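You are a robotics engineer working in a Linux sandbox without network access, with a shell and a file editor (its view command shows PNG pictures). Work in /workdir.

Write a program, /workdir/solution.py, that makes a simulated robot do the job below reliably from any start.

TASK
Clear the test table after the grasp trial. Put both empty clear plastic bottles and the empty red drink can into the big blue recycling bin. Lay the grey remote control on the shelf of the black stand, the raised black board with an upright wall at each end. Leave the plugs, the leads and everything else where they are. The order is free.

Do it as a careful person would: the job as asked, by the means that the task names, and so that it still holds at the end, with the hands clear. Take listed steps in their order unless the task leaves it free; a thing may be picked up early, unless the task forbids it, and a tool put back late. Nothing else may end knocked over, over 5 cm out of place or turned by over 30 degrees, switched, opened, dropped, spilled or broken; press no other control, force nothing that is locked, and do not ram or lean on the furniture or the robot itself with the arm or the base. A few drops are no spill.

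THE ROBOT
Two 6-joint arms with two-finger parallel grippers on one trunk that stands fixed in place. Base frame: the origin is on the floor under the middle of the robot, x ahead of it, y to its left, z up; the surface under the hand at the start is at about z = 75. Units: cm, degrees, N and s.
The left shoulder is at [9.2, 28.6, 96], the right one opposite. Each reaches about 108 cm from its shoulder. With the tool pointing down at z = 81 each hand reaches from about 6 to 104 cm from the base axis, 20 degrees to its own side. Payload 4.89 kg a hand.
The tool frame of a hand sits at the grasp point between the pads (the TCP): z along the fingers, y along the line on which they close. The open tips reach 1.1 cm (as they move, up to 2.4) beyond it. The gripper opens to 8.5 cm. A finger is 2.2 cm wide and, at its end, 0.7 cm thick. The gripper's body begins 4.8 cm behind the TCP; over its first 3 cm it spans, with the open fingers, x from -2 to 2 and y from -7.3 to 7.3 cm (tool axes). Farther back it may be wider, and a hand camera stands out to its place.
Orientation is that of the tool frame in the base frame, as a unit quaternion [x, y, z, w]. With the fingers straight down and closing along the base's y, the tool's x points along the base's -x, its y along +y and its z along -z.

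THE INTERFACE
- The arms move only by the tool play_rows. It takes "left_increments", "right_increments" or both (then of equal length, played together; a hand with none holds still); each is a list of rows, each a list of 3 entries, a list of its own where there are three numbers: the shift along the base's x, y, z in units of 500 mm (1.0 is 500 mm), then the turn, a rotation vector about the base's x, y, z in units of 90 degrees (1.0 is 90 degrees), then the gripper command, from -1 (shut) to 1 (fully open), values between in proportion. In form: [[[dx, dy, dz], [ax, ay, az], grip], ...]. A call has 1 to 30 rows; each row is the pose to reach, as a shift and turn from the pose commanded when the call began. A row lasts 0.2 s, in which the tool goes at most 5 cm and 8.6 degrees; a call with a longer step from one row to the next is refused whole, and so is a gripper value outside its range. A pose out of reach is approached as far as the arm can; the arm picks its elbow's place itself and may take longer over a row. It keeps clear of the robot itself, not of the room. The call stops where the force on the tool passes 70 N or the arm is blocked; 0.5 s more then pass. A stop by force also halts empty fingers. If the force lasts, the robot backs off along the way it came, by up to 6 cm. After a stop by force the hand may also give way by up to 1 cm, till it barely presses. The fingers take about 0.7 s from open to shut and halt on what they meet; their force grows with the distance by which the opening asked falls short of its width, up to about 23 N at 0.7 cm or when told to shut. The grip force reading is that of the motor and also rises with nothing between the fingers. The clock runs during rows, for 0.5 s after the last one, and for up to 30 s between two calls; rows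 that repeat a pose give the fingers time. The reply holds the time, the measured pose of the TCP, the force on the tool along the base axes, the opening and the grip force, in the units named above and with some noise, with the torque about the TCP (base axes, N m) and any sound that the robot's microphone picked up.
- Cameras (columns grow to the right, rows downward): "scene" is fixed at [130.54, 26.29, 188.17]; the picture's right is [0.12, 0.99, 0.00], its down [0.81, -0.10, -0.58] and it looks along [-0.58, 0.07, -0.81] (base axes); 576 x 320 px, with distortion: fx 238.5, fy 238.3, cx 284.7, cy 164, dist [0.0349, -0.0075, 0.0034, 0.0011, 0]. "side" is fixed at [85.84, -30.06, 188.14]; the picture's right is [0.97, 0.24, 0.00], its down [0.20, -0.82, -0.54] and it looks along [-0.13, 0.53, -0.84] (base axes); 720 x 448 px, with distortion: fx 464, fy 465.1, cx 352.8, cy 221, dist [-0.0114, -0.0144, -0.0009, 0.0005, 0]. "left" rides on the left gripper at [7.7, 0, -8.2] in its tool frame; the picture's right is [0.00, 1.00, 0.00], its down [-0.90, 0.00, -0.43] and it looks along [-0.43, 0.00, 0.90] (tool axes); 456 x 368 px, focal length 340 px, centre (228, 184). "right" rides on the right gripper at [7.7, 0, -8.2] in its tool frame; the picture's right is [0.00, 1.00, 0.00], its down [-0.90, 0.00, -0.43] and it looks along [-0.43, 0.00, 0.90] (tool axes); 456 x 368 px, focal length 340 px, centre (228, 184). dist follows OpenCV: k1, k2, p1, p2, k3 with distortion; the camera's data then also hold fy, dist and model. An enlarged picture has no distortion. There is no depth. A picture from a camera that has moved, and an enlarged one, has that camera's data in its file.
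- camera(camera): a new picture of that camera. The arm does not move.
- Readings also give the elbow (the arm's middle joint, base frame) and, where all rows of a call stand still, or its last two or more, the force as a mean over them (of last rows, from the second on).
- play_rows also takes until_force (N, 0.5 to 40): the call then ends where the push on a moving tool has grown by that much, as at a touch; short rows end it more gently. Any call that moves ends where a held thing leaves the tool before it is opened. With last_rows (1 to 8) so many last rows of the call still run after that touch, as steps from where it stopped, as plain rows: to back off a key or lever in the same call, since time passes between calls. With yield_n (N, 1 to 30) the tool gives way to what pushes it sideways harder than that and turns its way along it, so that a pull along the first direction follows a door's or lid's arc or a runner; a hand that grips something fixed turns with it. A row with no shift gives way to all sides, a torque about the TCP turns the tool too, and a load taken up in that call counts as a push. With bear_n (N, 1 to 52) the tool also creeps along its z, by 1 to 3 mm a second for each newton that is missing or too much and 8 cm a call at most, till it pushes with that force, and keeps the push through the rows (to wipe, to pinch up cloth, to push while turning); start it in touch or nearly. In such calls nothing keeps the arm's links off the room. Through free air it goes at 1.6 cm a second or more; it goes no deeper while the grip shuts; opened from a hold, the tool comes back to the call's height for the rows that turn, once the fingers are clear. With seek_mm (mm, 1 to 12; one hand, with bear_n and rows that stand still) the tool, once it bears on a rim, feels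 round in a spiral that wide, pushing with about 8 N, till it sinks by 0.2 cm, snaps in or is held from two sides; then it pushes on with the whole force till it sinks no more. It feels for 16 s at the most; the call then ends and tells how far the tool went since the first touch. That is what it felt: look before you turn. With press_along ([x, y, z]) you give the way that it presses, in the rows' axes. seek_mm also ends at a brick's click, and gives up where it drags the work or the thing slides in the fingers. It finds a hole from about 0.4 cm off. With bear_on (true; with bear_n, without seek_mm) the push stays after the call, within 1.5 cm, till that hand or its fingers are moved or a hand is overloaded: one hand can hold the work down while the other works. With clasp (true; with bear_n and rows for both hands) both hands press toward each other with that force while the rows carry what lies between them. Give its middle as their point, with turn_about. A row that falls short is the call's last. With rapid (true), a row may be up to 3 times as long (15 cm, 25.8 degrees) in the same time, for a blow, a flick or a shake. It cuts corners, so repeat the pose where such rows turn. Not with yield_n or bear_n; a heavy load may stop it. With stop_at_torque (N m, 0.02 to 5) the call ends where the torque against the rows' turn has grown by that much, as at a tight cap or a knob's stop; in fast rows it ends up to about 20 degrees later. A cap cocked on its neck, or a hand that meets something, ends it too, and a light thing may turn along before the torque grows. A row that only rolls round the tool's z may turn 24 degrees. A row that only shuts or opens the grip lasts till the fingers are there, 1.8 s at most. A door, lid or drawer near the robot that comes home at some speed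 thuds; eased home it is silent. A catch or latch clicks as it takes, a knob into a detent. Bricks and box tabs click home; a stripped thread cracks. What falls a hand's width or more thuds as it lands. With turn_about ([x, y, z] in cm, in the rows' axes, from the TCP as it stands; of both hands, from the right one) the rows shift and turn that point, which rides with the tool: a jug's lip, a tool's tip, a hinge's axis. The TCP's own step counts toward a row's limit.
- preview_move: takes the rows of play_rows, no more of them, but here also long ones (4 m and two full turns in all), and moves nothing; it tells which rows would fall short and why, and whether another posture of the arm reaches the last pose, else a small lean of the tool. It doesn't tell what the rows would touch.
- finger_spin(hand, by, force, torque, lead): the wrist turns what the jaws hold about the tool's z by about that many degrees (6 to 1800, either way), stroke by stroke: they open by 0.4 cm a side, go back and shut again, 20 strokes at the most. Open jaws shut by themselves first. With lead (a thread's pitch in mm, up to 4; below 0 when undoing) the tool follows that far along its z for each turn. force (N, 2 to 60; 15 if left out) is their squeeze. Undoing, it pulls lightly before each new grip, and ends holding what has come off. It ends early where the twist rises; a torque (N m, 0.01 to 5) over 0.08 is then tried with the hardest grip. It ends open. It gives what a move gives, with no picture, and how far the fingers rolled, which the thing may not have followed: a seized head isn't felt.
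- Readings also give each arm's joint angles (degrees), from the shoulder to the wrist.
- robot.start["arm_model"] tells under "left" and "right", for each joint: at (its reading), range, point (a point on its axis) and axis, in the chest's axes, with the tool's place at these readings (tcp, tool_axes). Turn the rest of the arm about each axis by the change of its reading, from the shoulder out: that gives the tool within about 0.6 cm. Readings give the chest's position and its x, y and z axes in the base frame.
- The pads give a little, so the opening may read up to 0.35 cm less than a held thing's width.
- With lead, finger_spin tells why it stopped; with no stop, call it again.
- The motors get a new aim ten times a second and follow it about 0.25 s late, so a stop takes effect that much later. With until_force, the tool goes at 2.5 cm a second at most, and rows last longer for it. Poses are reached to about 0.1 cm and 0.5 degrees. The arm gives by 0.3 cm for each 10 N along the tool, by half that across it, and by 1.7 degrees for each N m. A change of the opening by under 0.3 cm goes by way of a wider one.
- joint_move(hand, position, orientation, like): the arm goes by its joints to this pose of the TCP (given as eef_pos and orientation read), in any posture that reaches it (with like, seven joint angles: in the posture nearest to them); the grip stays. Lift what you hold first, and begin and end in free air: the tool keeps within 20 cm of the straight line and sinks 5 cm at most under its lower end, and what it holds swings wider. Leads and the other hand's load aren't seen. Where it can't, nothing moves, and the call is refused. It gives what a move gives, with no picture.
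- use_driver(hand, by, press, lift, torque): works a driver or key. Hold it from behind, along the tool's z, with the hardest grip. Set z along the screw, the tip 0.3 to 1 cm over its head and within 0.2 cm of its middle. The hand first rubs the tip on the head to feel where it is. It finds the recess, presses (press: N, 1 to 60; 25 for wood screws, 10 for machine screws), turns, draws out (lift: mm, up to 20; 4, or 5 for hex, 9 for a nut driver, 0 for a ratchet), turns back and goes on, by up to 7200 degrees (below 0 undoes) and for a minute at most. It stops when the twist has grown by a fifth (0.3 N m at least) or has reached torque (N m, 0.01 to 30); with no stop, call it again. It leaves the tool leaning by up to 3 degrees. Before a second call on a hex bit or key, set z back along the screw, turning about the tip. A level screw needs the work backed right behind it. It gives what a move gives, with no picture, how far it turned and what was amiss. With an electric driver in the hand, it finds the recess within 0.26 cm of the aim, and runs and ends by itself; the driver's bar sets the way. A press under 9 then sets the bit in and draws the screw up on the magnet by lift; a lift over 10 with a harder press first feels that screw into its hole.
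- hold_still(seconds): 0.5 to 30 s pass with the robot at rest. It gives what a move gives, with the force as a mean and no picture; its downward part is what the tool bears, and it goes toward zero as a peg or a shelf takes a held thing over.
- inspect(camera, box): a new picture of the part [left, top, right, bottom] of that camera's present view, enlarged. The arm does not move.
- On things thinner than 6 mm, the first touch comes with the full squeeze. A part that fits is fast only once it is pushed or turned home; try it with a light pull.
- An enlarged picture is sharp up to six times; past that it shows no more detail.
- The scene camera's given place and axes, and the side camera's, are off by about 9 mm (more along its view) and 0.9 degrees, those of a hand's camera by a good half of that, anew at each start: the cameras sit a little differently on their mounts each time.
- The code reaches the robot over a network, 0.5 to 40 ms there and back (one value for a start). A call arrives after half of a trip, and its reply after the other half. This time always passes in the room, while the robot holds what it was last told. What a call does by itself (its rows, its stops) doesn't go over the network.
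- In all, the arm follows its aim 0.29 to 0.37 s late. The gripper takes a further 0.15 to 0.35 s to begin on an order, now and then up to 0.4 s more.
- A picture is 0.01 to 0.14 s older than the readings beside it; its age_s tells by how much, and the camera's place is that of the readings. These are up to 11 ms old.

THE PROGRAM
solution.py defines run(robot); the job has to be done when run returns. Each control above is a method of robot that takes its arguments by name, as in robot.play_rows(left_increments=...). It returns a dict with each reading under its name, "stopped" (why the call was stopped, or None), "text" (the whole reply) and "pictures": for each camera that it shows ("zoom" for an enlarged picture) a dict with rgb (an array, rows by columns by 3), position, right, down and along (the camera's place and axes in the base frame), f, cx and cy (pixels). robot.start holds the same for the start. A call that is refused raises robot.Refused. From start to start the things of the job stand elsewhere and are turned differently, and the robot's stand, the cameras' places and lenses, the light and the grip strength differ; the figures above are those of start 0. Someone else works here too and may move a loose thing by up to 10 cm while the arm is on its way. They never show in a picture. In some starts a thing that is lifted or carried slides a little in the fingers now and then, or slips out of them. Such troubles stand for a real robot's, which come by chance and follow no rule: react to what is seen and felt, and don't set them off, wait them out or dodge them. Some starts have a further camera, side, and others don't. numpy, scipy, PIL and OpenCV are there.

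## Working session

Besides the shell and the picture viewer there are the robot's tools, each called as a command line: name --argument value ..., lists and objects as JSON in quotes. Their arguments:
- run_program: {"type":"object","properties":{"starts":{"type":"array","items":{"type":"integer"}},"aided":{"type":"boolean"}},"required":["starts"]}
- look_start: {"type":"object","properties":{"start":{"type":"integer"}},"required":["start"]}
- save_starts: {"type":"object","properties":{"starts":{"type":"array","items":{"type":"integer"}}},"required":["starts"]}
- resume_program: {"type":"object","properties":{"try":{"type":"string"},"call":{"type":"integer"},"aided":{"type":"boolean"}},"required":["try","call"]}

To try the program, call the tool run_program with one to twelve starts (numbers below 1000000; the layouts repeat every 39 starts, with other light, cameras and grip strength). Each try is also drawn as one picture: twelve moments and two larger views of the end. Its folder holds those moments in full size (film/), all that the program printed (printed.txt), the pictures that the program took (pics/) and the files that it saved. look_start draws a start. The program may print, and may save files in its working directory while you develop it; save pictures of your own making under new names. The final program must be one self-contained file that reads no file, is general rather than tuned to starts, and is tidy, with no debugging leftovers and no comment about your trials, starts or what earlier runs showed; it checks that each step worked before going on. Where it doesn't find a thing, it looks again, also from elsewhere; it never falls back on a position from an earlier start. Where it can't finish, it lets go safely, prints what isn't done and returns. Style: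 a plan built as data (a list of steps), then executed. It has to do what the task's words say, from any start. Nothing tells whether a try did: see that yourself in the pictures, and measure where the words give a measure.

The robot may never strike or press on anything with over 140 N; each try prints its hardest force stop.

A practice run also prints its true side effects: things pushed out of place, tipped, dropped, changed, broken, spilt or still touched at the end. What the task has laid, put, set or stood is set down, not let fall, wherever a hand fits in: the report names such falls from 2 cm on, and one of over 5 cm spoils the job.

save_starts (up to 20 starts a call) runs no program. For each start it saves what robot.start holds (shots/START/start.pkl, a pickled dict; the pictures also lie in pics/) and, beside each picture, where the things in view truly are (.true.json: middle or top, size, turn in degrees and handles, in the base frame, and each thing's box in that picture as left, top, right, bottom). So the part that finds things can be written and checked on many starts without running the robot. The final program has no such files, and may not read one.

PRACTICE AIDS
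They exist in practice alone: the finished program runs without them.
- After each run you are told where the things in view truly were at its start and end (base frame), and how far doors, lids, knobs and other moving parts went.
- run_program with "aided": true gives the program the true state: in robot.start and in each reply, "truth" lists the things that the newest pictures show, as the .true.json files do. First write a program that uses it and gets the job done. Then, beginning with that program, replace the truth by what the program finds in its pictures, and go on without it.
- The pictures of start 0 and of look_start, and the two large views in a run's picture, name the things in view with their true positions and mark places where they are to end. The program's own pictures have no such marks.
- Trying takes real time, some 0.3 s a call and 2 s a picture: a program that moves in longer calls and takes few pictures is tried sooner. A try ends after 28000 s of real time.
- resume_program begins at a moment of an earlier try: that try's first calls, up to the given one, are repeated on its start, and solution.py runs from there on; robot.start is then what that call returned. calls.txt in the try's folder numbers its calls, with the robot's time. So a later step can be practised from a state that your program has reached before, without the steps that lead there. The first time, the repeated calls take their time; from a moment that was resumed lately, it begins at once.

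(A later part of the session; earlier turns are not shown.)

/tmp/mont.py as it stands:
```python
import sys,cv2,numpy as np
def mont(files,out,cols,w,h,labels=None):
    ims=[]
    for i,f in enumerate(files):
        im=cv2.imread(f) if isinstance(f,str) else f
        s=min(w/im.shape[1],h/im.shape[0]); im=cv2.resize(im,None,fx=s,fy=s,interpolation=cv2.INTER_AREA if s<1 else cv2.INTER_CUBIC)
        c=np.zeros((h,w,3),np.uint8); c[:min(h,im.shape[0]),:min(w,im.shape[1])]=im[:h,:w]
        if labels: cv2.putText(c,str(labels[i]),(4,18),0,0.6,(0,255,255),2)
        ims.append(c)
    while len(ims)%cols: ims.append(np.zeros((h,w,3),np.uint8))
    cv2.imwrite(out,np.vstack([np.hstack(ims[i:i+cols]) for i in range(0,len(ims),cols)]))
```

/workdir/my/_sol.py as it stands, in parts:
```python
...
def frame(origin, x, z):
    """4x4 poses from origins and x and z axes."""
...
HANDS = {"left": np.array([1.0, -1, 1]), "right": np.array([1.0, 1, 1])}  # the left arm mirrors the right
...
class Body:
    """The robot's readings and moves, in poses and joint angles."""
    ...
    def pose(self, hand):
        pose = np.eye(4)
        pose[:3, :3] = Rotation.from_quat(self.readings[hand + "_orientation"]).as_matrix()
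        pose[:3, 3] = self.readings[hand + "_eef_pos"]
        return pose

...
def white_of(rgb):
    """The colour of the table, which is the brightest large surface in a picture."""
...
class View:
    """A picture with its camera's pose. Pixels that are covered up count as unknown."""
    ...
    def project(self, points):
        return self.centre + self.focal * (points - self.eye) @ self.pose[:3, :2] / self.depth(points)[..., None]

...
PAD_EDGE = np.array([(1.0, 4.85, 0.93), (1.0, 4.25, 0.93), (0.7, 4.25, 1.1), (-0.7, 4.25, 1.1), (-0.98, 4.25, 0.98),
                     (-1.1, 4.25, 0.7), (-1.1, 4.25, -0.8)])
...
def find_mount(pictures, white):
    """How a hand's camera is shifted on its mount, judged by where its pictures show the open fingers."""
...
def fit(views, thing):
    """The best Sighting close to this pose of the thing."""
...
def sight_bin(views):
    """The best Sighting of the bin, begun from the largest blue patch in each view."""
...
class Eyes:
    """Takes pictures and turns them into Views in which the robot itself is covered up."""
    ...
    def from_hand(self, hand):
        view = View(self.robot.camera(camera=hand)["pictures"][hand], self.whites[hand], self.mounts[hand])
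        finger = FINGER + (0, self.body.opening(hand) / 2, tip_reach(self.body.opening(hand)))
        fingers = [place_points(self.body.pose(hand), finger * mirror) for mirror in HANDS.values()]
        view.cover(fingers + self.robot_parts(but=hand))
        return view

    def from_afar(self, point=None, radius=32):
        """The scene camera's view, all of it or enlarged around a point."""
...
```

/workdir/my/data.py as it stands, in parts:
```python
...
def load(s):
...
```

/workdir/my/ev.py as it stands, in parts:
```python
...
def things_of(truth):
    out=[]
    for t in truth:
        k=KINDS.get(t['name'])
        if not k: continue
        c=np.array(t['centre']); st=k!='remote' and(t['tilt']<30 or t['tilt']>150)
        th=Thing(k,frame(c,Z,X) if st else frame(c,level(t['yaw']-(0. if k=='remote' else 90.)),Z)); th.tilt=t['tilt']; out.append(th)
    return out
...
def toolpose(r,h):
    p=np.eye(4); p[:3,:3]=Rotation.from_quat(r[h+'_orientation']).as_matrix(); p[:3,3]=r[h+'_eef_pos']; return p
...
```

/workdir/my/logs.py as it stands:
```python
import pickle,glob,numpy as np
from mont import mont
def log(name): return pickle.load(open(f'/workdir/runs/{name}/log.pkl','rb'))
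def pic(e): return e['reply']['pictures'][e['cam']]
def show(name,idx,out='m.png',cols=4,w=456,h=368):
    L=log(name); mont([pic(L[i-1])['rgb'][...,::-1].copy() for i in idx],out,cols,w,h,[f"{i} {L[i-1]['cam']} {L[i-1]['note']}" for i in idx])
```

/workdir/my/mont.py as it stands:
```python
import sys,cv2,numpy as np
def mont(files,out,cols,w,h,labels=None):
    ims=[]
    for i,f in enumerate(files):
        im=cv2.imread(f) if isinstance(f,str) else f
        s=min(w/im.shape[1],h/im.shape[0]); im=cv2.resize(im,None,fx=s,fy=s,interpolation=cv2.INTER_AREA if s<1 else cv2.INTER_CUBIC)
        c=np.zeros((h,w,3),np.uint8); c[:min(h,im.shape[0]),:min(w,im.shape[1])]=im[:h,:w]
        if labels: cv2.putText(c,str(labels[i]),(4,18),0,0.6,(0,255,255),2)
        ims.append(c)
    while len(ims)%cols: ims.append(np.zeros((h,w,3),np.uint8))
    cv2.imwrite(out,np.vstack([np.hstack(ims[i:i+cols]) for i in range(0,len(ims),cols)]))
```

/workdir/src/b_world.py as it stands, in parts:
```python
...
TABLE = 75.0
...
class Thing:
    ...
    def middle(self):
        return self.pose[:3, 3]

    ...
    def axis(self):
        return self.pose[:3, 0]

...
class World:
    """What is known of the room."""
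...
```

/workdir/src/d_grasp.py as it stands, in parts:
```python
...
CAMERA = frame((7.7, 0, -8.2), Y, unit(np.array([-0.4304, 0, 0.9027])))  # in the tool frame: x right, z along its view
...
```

run_program --starts '[9,7,1]' --aided true

```text
start 9: the program ran to its end; ended at 594 s after 217 calls; force stops 0; side effects: none; picture: runs/016_start9/film.png
truly, at the start (base frame, cm): water bottle middle [69.4, -4.9, 78.1], turned -121.0 degrees; recycling bin middle [32.4, 28.3, 88.5], turned 164.0 degrees; water bottle middle [83.1, 10.3, 78.1], turned -21.0 degrees; drink can middle [25.4, 60.0, 81.1], turned -109.0 degrees; remote control middle [95.4, -8.0, 75.9], turned 5.0 degrees; black stand shelf top [96.8, 44.8, 100.6], turned -90.0 degrees
truly, at the end (base frame, cm): water bottle middle [37.2, 25.3, 85.5], turned 71.0 degrees; recycling bin middle [32.2, 28.3, 88.5], turned 169.0 degrees; water bottle middle [32.4, 33.6, 85.5], turned -155.0 degrees; drink can middle [27.6, 26.0, 81.5], turned 30.0 degrees; remote control middle [87.1, 42.3, 101.5], turned -168.0 degrees; black stand shelf top [96.8, 44.8, 100.6], turned -90.0 degrees
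truly, parts that move: rail carriage slides from 0 (shut) to 90 (open) mm: 0 at the start, 0 to 0 on the way, 0 at the end; turntable run button slides from 0 (shut) to 2 (open) mm: -0 at the start, -0 to -0 on the way, -0 at the end; arm supply main switch turns from 0 (shut) to 90 (open) degrees: 0 at the start, 0 to 0 on the way, 0 at the end; remote page three button slides from 0 (shut) to 1 (open) mm: -0 at the start, -0 to -0 on the way, -0 at the end; remote page one button slides from 0 (shut) to 1 (open) mm: -0 at the start, -0 to -0 on the way, -0 at the end; remote page four button slides from 0 (shut) to 1 (open) mm: -0 at the start, -0 to -0 on the way, -0 at the end; remote page two button slides from 0 (shut) to 1 (open) mm: -0 at the start, -0 to -0 on the way, -0 at the end; remote brighter button slides from 0 (shut) to 1 (open) mm: -0 at the start, -0 to -0 on the way, -0 at the end
   25 p9 bin[32.4,28.4,75.0]S err 0.1 0d t0
   39 p14 stand [97.2 44.8] 0.0 0.59
   53 p17 search remote[95.2,-8.0,76.0]4 err 0.2 -0d t0 | bottle[69.4,-4.8,78.2]148 err 0.1 -0d t90 | bottle[82.7,9.1,78.2]-110 err 1.2 0d t90 | can[25.5,60.4,81.1]S err 0.4 0d t0
   60 p19 exam can[25.3,60.1,81.1]S err 0.2 0d t0
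   71 p21 bin[32.4,28.4,75.0]S err 0.1 0d t0
  115 p22 bin[30.9,2.3,75.0]S err 0.2 0d t0
  120 p24 exam can[25.4,60.2,81.1]S err 0.2 0d t0
  120 p24   direct l t24 2.2 1.8
the can seems to have been moved; trying again
  139 p28 exam can[28.5,68.2,81.1]S err 0.2 0d t0
  139 p28   direct l t24 2.4 1.8
  181 p30 touch 1.0 7.0
  192 p31 bin[30.8,2.3,75.0]S err 0.3 0d t0
  199 p33 exam bottle[69.4,-4.9,78.2]148 err 0.0 -0d t90
  199 p33   relay l t0 2.4 2.3
  242 p36 exam bottle[35.4,-19.0,85.2]S err 0.1 0d t0
  242 p36   direct r t12 2.4 2.1
  298 p39 bin[31.1,2.1,75.0]S err 0.1 0d t0
  305 p41 exam bottle[83.1,10.2,78.2]-111 err 0.1 -0d t90
  305 p41   relay l t0 2.2 2.3
  367 p44 exam bottle[53.3,37.2,85.2]S err 0.2 0d t0
  367 p44   direct l t12 2.4 2.3
  418 p47 bin[30.9,2.2,75.0]S err 0.2 0d t0
  426 p49 exam remote[95.3,-8.0,76.0]4 err 0.1 -0d t0
  426 p49   relay r t32 0.7 2.2
  486 p52 exam remote[53.2,36.9,76.0]109 err 0.1 -0d t0
  486 p52   direct l t0 2.2 2.3
  540 p54 exam remote[87.2,42.3,101.6]12 err 0.1 0d t0
  546 p55 bin[31.2,2.3,75.0]S err 0.2 0d t0
  592 p56 bin[31.9,28.4,75.0]S err 0.3 0d t0
All is done.
  594 p56 []

start 7: the program ran to its end; ended at 1194 s after 253 calls; force stops 0; side effects: none; picture: runs/016_start7/film.png
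truly, at the start (base frame, cm): water bottle middle [69.4, 5.1, 78.1], turned -121.0 degrees; recycling bin middle [35.1, 28.5, 88.5], turned -85.0 degrees; water bottle middle [83.1, 20.3, 78.1], turned -21.0 degrees; drink can middle [29.5, 72.1, 81.1], turned 59.0 degrees; remote control middle [105.7, 12.3, 75.9], turned -78.0 degrees; black stand shelf top [96.8, 54.8, 100.6], turned -90.0 degrees
truly, at the end (base frame, cm): water bottle middle [30.5, 27.9, 85.5], turned -92.0 degrees; recycling bin middle [35.8, 28.1, 88.5], turned -86.0 degrees; water bottle middle [38.4, 32.1, 85.5], turned 104.0 degrees; drink can middle [29.5, 72.1, 81.1], turned 59.0 degrees; remote control middle [86.6, 54.7, 101.5], turned -48.0 degrees; black stand shelf top [96.8, 54.8, 100.6], turned -90.0 degrees
truly, parts that move: rail carriage slides from 0 (shut) to 90 (open) mm: 0 at the start, 0 to 0 on the way, 0 at the end; arm supply main switch turns from 0 (shut) to 90 (open) degrees: 0 at the start, 0 to 0 on the way, 0 at the end; remote page four button slides from 0 (shut) to 1 (open) mm: -0 at the start, -0 to -0 on the way, -0 at the end; remote page two button slides from 0 (shut) to 1 (open) mm: -0 at the start, -0 to -0 on the way, -0 at the end; remote power button slides from 0 (shut) to 1 (open) mm: -0 at the start, -0 to -0 on the way, -0 at the end; remote dimmer button slides from 0 (shut) to 1 (open) mm: -0 at the start, -0 to -0 on the way, -0 at the end; remote page one button slides from 0 (shut) to 1 (open) mm: -0 at the start, -0 to -0 on the way, -0 at the end; remote brighter button slides from 0 (shut) to 1 (open) mm: -0 at the start, -0 to -0 on the way, -0 at the end
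err 0.3 0d t0
  153 p35   direct l t12 2.4 2.4
  208 p38 bin[35.4,28.1,75.0]S err 0.5 0d t0
  217 p40 exam bottle[83.1,20.5,78.2]-110 err 0.2 0d t90
  217 p40   direct l t44 1.2 2.1
the bottle seems to have been moved; trying again
  240 p43 exam bottle[83.0,20.5,78.2]-110 err 0.2 0d t90
  240 p43   direct l t44 1.4 2.1
  302 p45 bin[35.2,28.9,75.0]S err 0.4 0d t0
  319 p47 exam remote[105.6,12.0,76.0]102 err 0.3 1d t0
  334 p48 bin[35.2,28.0,75.0]S err 0.5 0d t0
  379 p49 bin[31.8,54.2,75.0]S err 0.5 0d t0
  390 p51 exam remote[105.7,12.5,76.0]102 err 0.2 0d t0
  390 p51   swing l -4.6
  424 p54 exam remote[102.7,8.4,76.0]146 err 0.3 -0d t0
  424 p54   direct l t32 2.3 2.2
  466 p56 exam remote[86.5,54.9,101.6]131 err 0.2 -0d t0
  472 p57 bin[31.8,53.8,75.0]S err 0.5 0d t0
  518 p58 bin[35.6,28.4,75.0]S err 0.4 0d t0
  529 p60 exam can[29.3,72.0,81.1]S err 0.2 0d t0
  548 p61 bin[36.1,27.7,75.0]S err 0.5 0d t0
the can is out of reach; trying again
  583 p63 exam can[29.4,71.9,81.1]S err 0.2 0d t0
  605 p64 bin[36.1,27.6,75.0]S err 0.6 0d t0
the can is out of reach; trying again
  640 p66 exam can[29.3,71.9,81.1]S err 0.2 0d t0
  664 p67 bin[36.0,27.6,75.0]S err 0.5 0d t0
the can is out of reach; trying again
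  699 p69 exam can[29.4,71.9,81.1]S err 0.2 0d t0
  721 p70 bin[36.1,27.6,75.0]S err 0.5 0d t0
the can is out of reach; trying again
  756 p72 exam can[29.3,71.9,81.1]S err 0.2 0d t0
  782 p73 bin[36.0,27.6,75.0]S err 0.6 0d t0
the can is out of reach; trying again
  816 p75 exam can[29.3,71.9,81.1]S err 0.2 0d t0
  836 p76 bin[36.0,27.6,75.0]S err 0.5 0d t0
the can is out of reach; trying again
  876 p78 exam can[29.3,72.0,81.1]S err 0.2 0d t0
  892 p79 bin[36.1,27.6,75.0]S err 0.5 0d t0
the can is out of reach; trying again
  927 p81 exam can[29.4,71.9,81.1]S err 0.2 0d t0
  949 p82 bin[36.0,27.6,75.0]S err 0.5 0d t0
the can is out of reach; trying again
  984 p84 exam can[29.4,72.0,81.1]S err 0.2 0d t0
 1000 p85 bin[36.0,27.6,75.0]S err 0.5 0d t0
the can is out of reach; trying again
 1036 p87 exam can[29.4,72.0,81.1]S err 0.2 0d t0
 1058 p88 bin[36.0,27.6,75.0]S err 0.5 0d t0
the can is out of reach; trying again
 1093 p90 exam can[29.3,71.9,81.1]S err 0.2 0d t0
 1109 p91 bin[36.0,27.6,75.0]S err 0.5 0d t0
the can is out of reach; trying again
 1144 p93 exam can[29.3,71.9,81.1]S err 0.2 0d t0
 1160 p94 bin[36.1,27.6,75.0]S err 0.5 0d t0
the can is out of reach; trying again
Not done: put the can into the bin (the can is out of reach)
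 1194 p94 []

start 1: the program ran to its end; ended at 607 s after 228 calls; force stops 0; side effects: none; picture: runs/016_start1/film.png
truly, at the start (base frame, cm): water bottle middle [69.4, -34.9, 78.1], turned -121.0 degrees; recycling bin middle [31.2, 0.8, 88.5], turned 160.0 degrees; water bottle middle [83.1, -19.7, 78.1], turned -21.0 degrees; drink can middle [61.3, 21.8, 81.1], turned 5.0 degrees; remote control middle [106.9, -31.2, 75.9], turned -103.0 degrees; black stand shelf top [96.8, 14.8, 100.6], turned -90.0 degrees
truly, at the end (base frame, cm): water bottle middle [31.0, 5.8, 85.5], turned -101.0 degrees; recycling bin middle [31.2, 0.8, 88.5], turned 160.0 degrees; water bottle middle [35.5, -1.9, 85.5], turned -170.0 degrees; drink can middle [26.5, -1.7, 81.5], turned -135.0 degrees; remote control middle [82.0, 12.6, 101.5], turned -120.0 degrees; black stand shelf top [96.8, 14.8, 100.6], turned -90.0 degrees
truly, parts that move: rail carriage slides from 0 (shut) to 90 (open) mm: 0 at the start, 0 to 0 on the way, 0 at the end; remote power button slides from 0 (shut) to 1 (open) mm: -0 at the start, -0 to -0 on the way, -0 at the end; remote dimmer button slides from 0 (shut) to 1 (open) mm: -0 at the start, -0 to -0 on the way, -0 at the end; remote page two button slides from 0 (shut) to 1 (open) mm: -0 at the start, -0 to -0 on the way, -0 at the end; remote page four button slides from 0 (shut) to 1 (open) mm: -0 at the start, -0 to -0 on the way, -0 at the end; remote brighter button slides from 0 (shut) to 1 (open) mm: -0 at the start, -0 to -0 on the way, -0 at the end; remote page one button slides from 0 (shut) to 1 (open) mm: -0 at the start, -0 to -0 on the way, -0 at the end; remote page three button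 slides from 0 (shut) to 1 (open) mm: -0 at the start, -0 to -0 on the way, -0 at the end
 4 0.7
   31 p6 mount 5 0.7
   36 p7 mount 6 0.65
   40 p8 mount 7 0.67
   46 p9 mount 8 0.66
   57 p14 bin[31.0,0.9,75.0]S err 0.2 0d t0
   70 p19 stand [96.9 15.1] 0.0 0.53
   86 p22 search remote[106.3,-31.0,76.0]76 err 0.7 -0d t0 | bottle[82.9,-19.5,78.2]-110 err 0.3 0d t90 | bottle[69.2,-34.6,78.2]148 err 0.4 -1d t90 | can[61.2,23.0,81.1]S err 1.2 0d t0
   90 p24 exam can[61.2,22.0,81.1]S err 0.2 0d t0
   90 p24   direct l t24 2.4 1.8
  109 p25 STOP stopped in row 7 (left hand): the held thing left the tool; the commanded pose is now the measured o
the can slipped out of the fingers; trying again
  115 p26 search remote[106.3,-31.0,76.0]76 err 0.7 -0d t0 | bottle[82.9,-19.5,78.2]-110 err 0.3 0d t90 | bottle[69.2,-34.6,78.2]148 err 0.4 -1d t90 | can[61.4,22.8,81.1]S err 1.0 0d t0
  118 p28 exam can[60.8,22.2,81.1]S err 0.2 0d t0
  118 p28   direct l t24 2.4 1.8
  170 p31 bin[31.0,0.6,75.0]S err 0.3 0d t0
  179 p33 exam bottle[69.2,-35.0,78.2]148 err 0.2 -0d t90
  179 p33   relay r t0 2.3 2.3
  233 p36 exam bottle[35.0,-24.7,85.2]S err 0.2 0d t0
  233 p36   direct l t12 2.4 2.3
  279 p38 touch 0.9 11.5
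  292 p39 bin[31.2,0.6,75.0]S err 0.2 0d t0
  304 p41 exam bottle[83.3,-19.8,78.2]-110 err 0.2 1d t90
  304 p41   direct r t44 2.2 2.1
the bottle seems to have been moved; trying again
  322 p44 exam bottle[83.1,-20.0,78.2]-109 err 0.3 1d t90
  322 p44   direct r t44 2.2 2.1
the bottle slipped out of the fingers; trying again
  342 p44 STOP stopped in row 2 (right hand): the held thing left the tool; the commanded pose is now the measured 
  352 p46 exam remote[106.7,-31.6,76.0]77 err 0.4 0d t0
  352 p46   swing r -3.5
  383 p49 exam remote[103.6,-28.0,76.0]28 err 0.3 0d t0
  383 p49   direct r t24 2.3 1.5
  427 p51 exam remote[82.1,12.3,101.6]60 err 0.3 0d t0
  440 p52 search remote[82.1,12.3,101.6]60 err 0.3 0d t0 | bottle[78.2,-22.1,78.2]-103 err 0.6 0d t90
  451 p54 exam bottle[78.8,-22.2,78.2]-103 err 0.1 0d t90
  451 p54   direct r t44 1.7 2.1
  475 p55 STOP stopped in row 7 (right hand): the held thing left the tool; the commanded pose is now the measured 
the bottle slipped out of the fingers; trying again
  480 p56 search remote[82.1,12.3,101.6]60 err 0.3 0d t0 | bottle[85.1,-26.0,78.2]-104 err 0.3 180d t90
  485 p58 exam bottle[85.5,-26.2,78.2]-103 err 0.4 -180d t90
  485 p58   relay r t0 2.2 2.3
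  526 p61 exam bottle[52.9,7.2,85.2]S err 0.1 0d t0
  526 p61   direct r t12 2.4 2.1
the bin is not to be seen; trying again
All is done.
  607 p67 []
```

```bash
cd /workdir; head -c 1500 runs/016_start7/printed.txt; echo; head -3 runs/016_start1/printed.txt; grep -n "" runs/016_start1/calls.txt | sed -n '45,62p;128,142p' | cut -c1-200; cd my; python - <<'E'
from logs import *
show('016_start1',[1,2,3,4,5,6,7,8,9,25,42,45,55,64,65,66,67,62],cols=6,w=300,h=242)
E
```

```text
   10 p2 mount 3 0.81
   32 p10 bin[35.1,28.0,75.0]S err 0.5 0d t0
   46 p15 stand [96.3 54.8] 0.0 0.52
   57 p18 search remote[105.1,12.7,76.0]101 err 0.7 -0d t0 | bottle[82.9,20.6,78.2]-111 err 0.4 -0d t90 | bottle[69.2,5.6,78.2]148 err 0.6 -0d t90 | can[28.9,72.6,81.1]S err 0.8 0d t0
   61 p20 exam can[29.1,72.1,81.1]S err 0.4 0d t0
   61 p20   relay l t32 0.4 2.3
there is no free way; trying again
   61 p22 exam can[29.1,72.1,81.1]S err 0.4 0d t0
   61 p22   relay l t32 0.3 2.1
there is no free way; trying again
   61 p24 exam can[29.1,72.1,81.1]S err 0.4 0d t0
   61 p24   relay l t32 -3.5 2.3
there is no free way; trying again
   61 p26 exam can[29.1,72.1,81.1]S err 0.4 0d t0
   61 p26   relay l t32 -3.7 2.1
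there is no free way; trying again
   61 p28 exam can[29.1,72.1,81.1]S err 0.4 0d t0
   61 p28   relay l t32 -7.6 2.3
there is no free way; trying again
   61 p30 exam can[29.1,72.1,81.1]S err 0.4 0d t0
   61 p30   relay l t32 -7.7 2.1
there is no free way; trying again
  107 p32 exam bottle[69.5,5.3,78.2]148 err 0.2 -0d t90
  107 p32   relay l t0 2.4 2.3
  153 p35 exam bottle[34.0,6.2,85.2]S err 0.3 0d t0
  153 p35   direct l t12 2.4 2.4
  208 p38 bin[35.4,28.1,75.0]S err 0.5 0d t0
  217 p40 exam bottle[83.1,20.5,78.2]-110 err 0.2 0d t90
  217 p40   direct l t44 1.2 2.1
the bottle seems to have been moved; trying again
  240 p43 exam bottle[83.0,20.5,78.2]-110 err 0.2 0d t90
  240 p43   direct l t44 1.4 2.1
  302 p45 bin[35.2,28.9,75.0]S err 0.4 0d t0
  319 p47 exam
   18 p4 mount 3 0.6
   24 p5 mount 4 0.7
   31 p6 mount 5 0.7
45:45 97.5 s camera
46:46 102.2 s play_rows
47:47 103.8 s play_rows
48:48 105.2 s play_rows
49:49 106.9 s play_rows
50:50 109.2 s play_rows
51:51 113.4 s play_rows
52:52 115.1 s play_rows
53:53 115.1 s camera
54:54 115.7 s inspect
55:55 118.5 s play_rows
56:56 118.5 s camera
57:57 124.8 s play_rows
58:58 124.9 s camera
59:59 129.7 s play_rows
60:60 131.2 s play_rows
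61:61 132.7 s play_rows
62:62 134.4 s play_rows
128:128 334.9 s play_rows
129:129 336.8 s play_rows
130:130 338.5 s play_rows
131:131 340.6 s play_rows
132:132 341.7 s play_rows
133:133 341.8 s inspect
134:134 349.0 s play_rows
135:135 350.5 s play_rows
136:136 352.4 s play_rows
137:137 352.4 s camera
138:138 356.1 s play_rows
139:139 363.1 s play_rows
140:140 363.1 s camera
141:141 367.1 s play_rows
142:142 372.0 s play_rows
```

View /workdir/my/m.png

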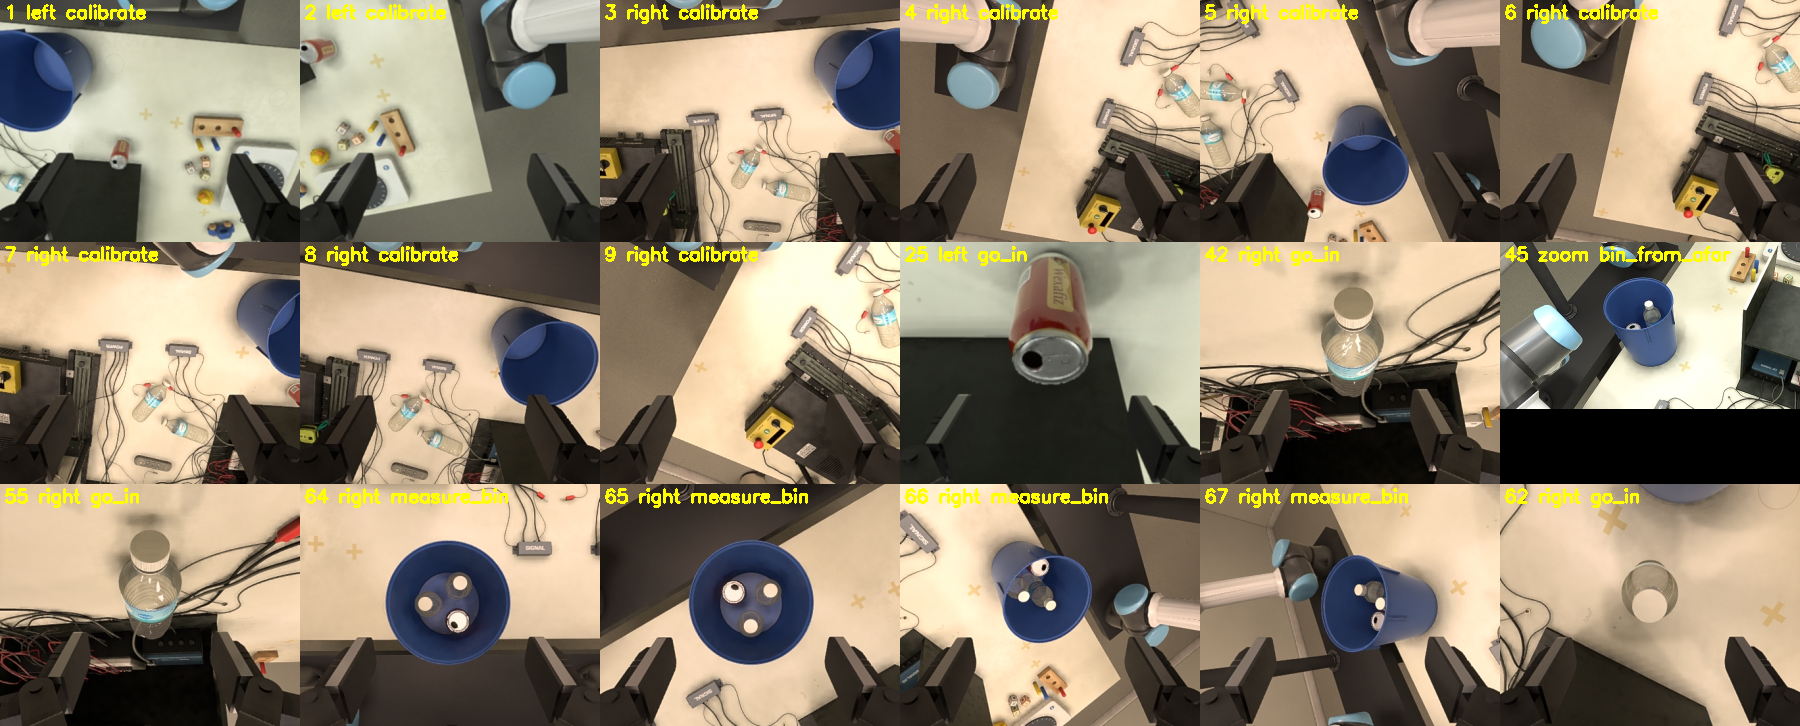

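```bash
cd /workdir/my; export OMP_NUM_THREADS=1; cat > ev2.py <<'E'
from ev import *
def eyes_of(n): return pickle.load(open(f'/workdir/runs/{n}/eyes.pkl','rb'))
class FakeRobot:
    def __init__(s,e): s.e=e; s.start={'pictures':{'scene':dict(pic(e))}}
    def camera(s,camera): return s.e['reply']
    def inspect(s,camera,box): return s.e['reply']
def view_of(n,e):
    ey=Eyes.__new__(Eyes); ey.whites,ey.mounts=eyes_of(n); ey.robot=FakeRobot(e); ey.body=Body.__new__(Body); ey.body.readings=e['readings']
    return ey.from_afar() if e['cam']=='zoom' else ey.from_hand(e['cam'])
def true_world(L,i=None):
    w=World()
    for e in L[:i]:
        for t in e['reply'].get('truth',[]):
            if t['name']=='black stand shelf': w.stand=frame([*t['top'][:2],TABLE],X,Z)
            if t['name']=='recycling bin': w.bin=np.array(t['centre'][:2])
    return w
E
cat > t21.py <<'E'
from ev2 import *
for n in sys.argv[1:]:
    L=log(n); print(n,{k:v.round() for k,v in eyes_of(n)[0].items()},[(m[:3,3]).round(2) for m in eyes_of(n)[1].values()])
    out=[]; far=[]
    for i,e in enumerate(L):
        if e['note'] not in('measure_bin','bin_from_afar'): continue
        v=view_of(n,e); s=sight_bin([v]); d=s.thing.middle[:2]-true_world(L,i+1).bin
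        (far if e['cam']=='zoom' else out).append(f"{i+1}{e['cam'][0]} {d.round(1)} {s.shape:.2f} {s.seen:.2f}")
    print(' | '.join(out[:14])); print('   ',' | '.join(far[:14]))
    for i,e in enumerate(L):
        if e['note']!='go_in': continue
        v=view_of(n,e); tp=toolpose(e['readings'],e['cam']); t=min(things_of(e['reply']['truth']),key=lambda t:np.linalg.norm(t.middle-tp[:3,3]-8*tp[:3,2])); s=fit([v],t)
        print('   ',i+1,t.kind,((s.thing.middle-t.middle)@t.pose[:3,:3]).round(1),round(s.thing.axis@t.axis,3),round(s.shape,2),round(s.quality,2),end=';')
    print()
E
python t21.py 016_start1 016_start7 016_start9
```

```text
016_start1 {'scene': array([250., 246., 216.], dtype=float32), 'left': array([224., 225., 198.], dtype=float32), 'right': array([262., 231., 193.], dtype=float32)} [array([-0.11,  0.44, -0.68]), array([ 0.18,  0.29, -1.48])]
14l [-0.2  0.1] 0.73 1.00 | 31l [-0.2 -0.2] 0.75 1.00 | 39l [ 0.  -0.2] 0.78 1.00 | 64r [ 0.3 -0. ] 0.46 1.00 | 65r [0.1 0.4] 0.46 1.00 | 66r [-0.2 -0.1] 0.58 1.00 | 67r [ 0.6 -0.3] 0.44 0.96
    13z [-1.3 -0.6] 0.61 1.00 | 23z [-1.3 -0.6] 0.61 1.00 | 27z [-1.3 -0.6] 0.61 1.00 | 30z [-0.5 -1.4] 0.64 0.92 | 32z [-1.3 -0.6] 0.61 1.00 | 35z [-1.3 -0.5] 0.67 0.90 | 38z [-1.2 -0.8] 0.62 1.00 | 40z [-1.3 -0.7] 0.61 1.00 | 43z [-1.3 -0.6] 0.61 1.00 | 45z [-1.3 -0.6] 0.61 1.00 | 48z [-1.2 -0.4] 0.66 0.77 | 53z [-1.3 -0.6] 0.61 1.00 | 57z [-1.3 -0.6] 0.61 1.00 | 60z [-1.1 -0.4] 0.62 0.72
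    25 can [ 0.  -0.1  0.1] 1.0 0.9 0.69;    29 can [ 0.  -0.1  0.2] 1.0 0.92 0.74;    34 bottle [-0.1 -0.2  0. ] 1.0 0.6 0.46;    37 bottle [0.  0.2 0.2] 1.0 0.84 0.0;    42 bottle [ 1.7 -0.5  0. ] 0.995 0.21 0.1;    47 remote [-0.1 -0.4  0. ] 1.0 0.62 0.38;    50 remote [ 0.2 -0.2  0. ] 1.0 0.84 0.71;    55 bottle [ 1.5 -0.5  0. ] 0.996 0.16 0.1;    59 bottle [-3.5 -0.3  0. ] 0.973 0.31 0.14;    62 bottle [ 0.  -0.  -0.4] 1.0 0.54 0.0;
016_start7 {'scene': array([213., 220., 196.], dtype=float32), 'left': array([249., 248., 217.], dtype=float32), 'right': array([214., 229., 204.], dtype=float32)} [array([ 0.13, -0.  , -0.07]), array([ 0.23,  0.02, -0.51])]
10l [ 0.  -0.5] 0.76 1.00 | 38l [ 0.3 -0.4] 0.76 1.00 | 45l [0.1 0.4] 0.69 1.00 | 48l [ 0.1 -0.5] 0.76 1.00 | 49l [-0.4  0.2] 0.84 1.00 | 57l [-0.4 -0.2] 0.79 1.00 | 58l [-0.2  0.3] 0.78 1.00 | 61l [ 0.3 -0.4] 0.66 1.00 | 64l [ 0.3 -0.5] 0.71 1.00 | 67l [ 0.2 -0.5] 0.72 1.00 | 70l [ 0.3 -0.5] 0.77 1.00 | 73l [ 0.2 -0.5] 0.78 1.00 | 76l [ 0.2 -0.5] 0.76 1.00 | 79l [ 0.3 -0.5] 0.77 1.00
    9z [3.3 3.3] 0.53 0.98 | 19z [3.3 3.4] 0.50 0.80 | 21z [3.3 3.2] 0.42 0.68 | 23z [3.4 3.2] 0.42 0.68 | 25z [3.4 3.2] 0.42 0.68 | 27z [3.4 3.2] 0.42 0.68 | 29z [3.4 3.2] 0.42 0.68 | 31z [3.4 3.2] 0.42 0.68 | 34z [3.3 3.3] 0.57 1.00 | 37z [3.4 3.4] 0.51 1.00 | 39z [3.2 3.2] 0.54 0.90 | 42z [3.3 3.3] 0.57 1.00 | 44z [3.4 3.4] 0.54 1.00 | 46z [3.2 3.3] 0.57 1.00
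    33 bottle [0.1 0.2 0. ] 1.0 0.62 0.47;    36 bottle [ 0.   0.2 -0.1] 1.0 0.8 0.0;    41 bottle [ 1.6 -0.1  0. ] 0.995 0.25 0.1;    52 remote [0.  0.1 0. ] 1.0 0.51 0.26;    55 remote [ 0.1 -0.   0. ] 1.0 0.93 0.87;
016_start9 {'scene': array([239., 225., 184.], dtype=float32), 'left': array([267., 266., 231.], dtype=float32), 'right': array([207., 202., 172.], dtype=float32)} [array([-0.14,  0.07, -0.12]), array([-0.58, -0.24, -0.41])]
9l [-0.   0.1] 0.70 1.00 | 20l [-0.3  0.1] 0.59 1.00 | 21l [-0.   0.1] 0.75 1.00 | 22l [-0.2  0.1] 0.68 1.00 | 31l [-0.3  0.1] 0.59 1.00 | 39r [ 0.  -0.1] 0.69 1.00 | 47l [-0.2  0. ] 0.71 1.00 | 55l [0.1 0.1] 0.65 1.00 | 56l [-0.3  0.1] 0.59 1.00
    8z [1.9 1.8] 0.65 0.90 | 18z [1.9 1.8] 0.64 0.81 | 23z [1.4 2. ] 0.64 1.00 | 26z [0.6 1.6] 0.62 1.00 | 30z [1.5 2. ] 0.60 1.00 | 32z [1.3 2. ] 0.64 1.00 | 35z [1.5 2. ] 0.69 0.57 | 38z [1.3 1.9] 0.67 1.00 | 40z [1.3 2. ] 0.63 1.00 | 43z [0.6 1.6] 0.64 1.00 | 46z [1.3 2. ] 0.68 1.00 | 48z [1.3 1.9] 0.65 1.00 | 51z [0.5 1.7] 0.76 0.69
    25 can [ 0.  -0.  -0.2] 1.0 0.92 0.71;    29 can [ 0.  -0.2 -0.1] 1.0 0.85 0.68;    34 bottle [0.1 0.  0. ] 1.0 0.62 0.45;    37 bottle [ 0.  -0.1  0.1] 1.0 0.75 0.0;    42 bottle [1.3 0.  0. ] 1.0 0.52 0.33;    45 bottle [ 0.  -0.2  0.1] 1.0 0.6 0.0;    50 remote [-0.  0.  0.] 1.0 0.98 0.97;    53 remote [0. 0. 0.] 1.0 0.93 0.86;
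```

```bash
cd /workdir/my; export OMP_NUM_THREADS=1; cat > t22.py <<'E'
from ev2 import *
ims=[]
for n,h,notes in(('016_start1','right',('calibrate',)),('016_start1','right',('calibrate','examine','search','measure_bin')),('016_start1','left',('calibrate','examine')),('016_start7','left',('calibrate',))):
    P=[pic(e) for e in log(n) if e['cam']==h and e['note'] in notes]; white=white_of(np.vstack([p['rgb'] for p in P]))
    m,q=find_mount(P,white); sh=CAMERA[:3,:3]@m[:3,3]; print(n,h,len(P),m[:3,3].round(2),q,P[0]['f'],P[0]['cx'],P[0]['cy'])
    rgb=np.max([p['rgb'] for p in P],0); v=View(dict(P[0],rgb=rgb,position=CAMERA[:3,3],right=CAMERA[:3,0],along=CAMERA[:3,2]),white)
    im=cv2.resize(rgb[...,::-1].copy(),None,fx=2,fy=2,interpolation=cv2.INTER_CUBIC)
    for mi in HANDS.values(): cv2.polylines(im,[np.round((v.project(PAD_EDGE*mi-sh)+.5)*2).astype(np.int32)],False,(0,0,255),1)
    ims.append(im[400:])
mont(ims,'m.png',2,912,336)
E
python t22.py
```

```text
016_start1 right 7 [ 0.17  0.29 -1.46] 0.6807436 340.4 228.0 184.0
016_start1 right 21 [-0.03  0.43 -0.78] 0.93409336 340.4 228.0 184.0
016_start1 left 5 [-0.12  0.43 -0.67] 0.93002224 340.4 228.0 184.0
016_start7 left 3 [ 0.13  0.   -0.07] 0.9102186 340.4 228.0 184.0
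```

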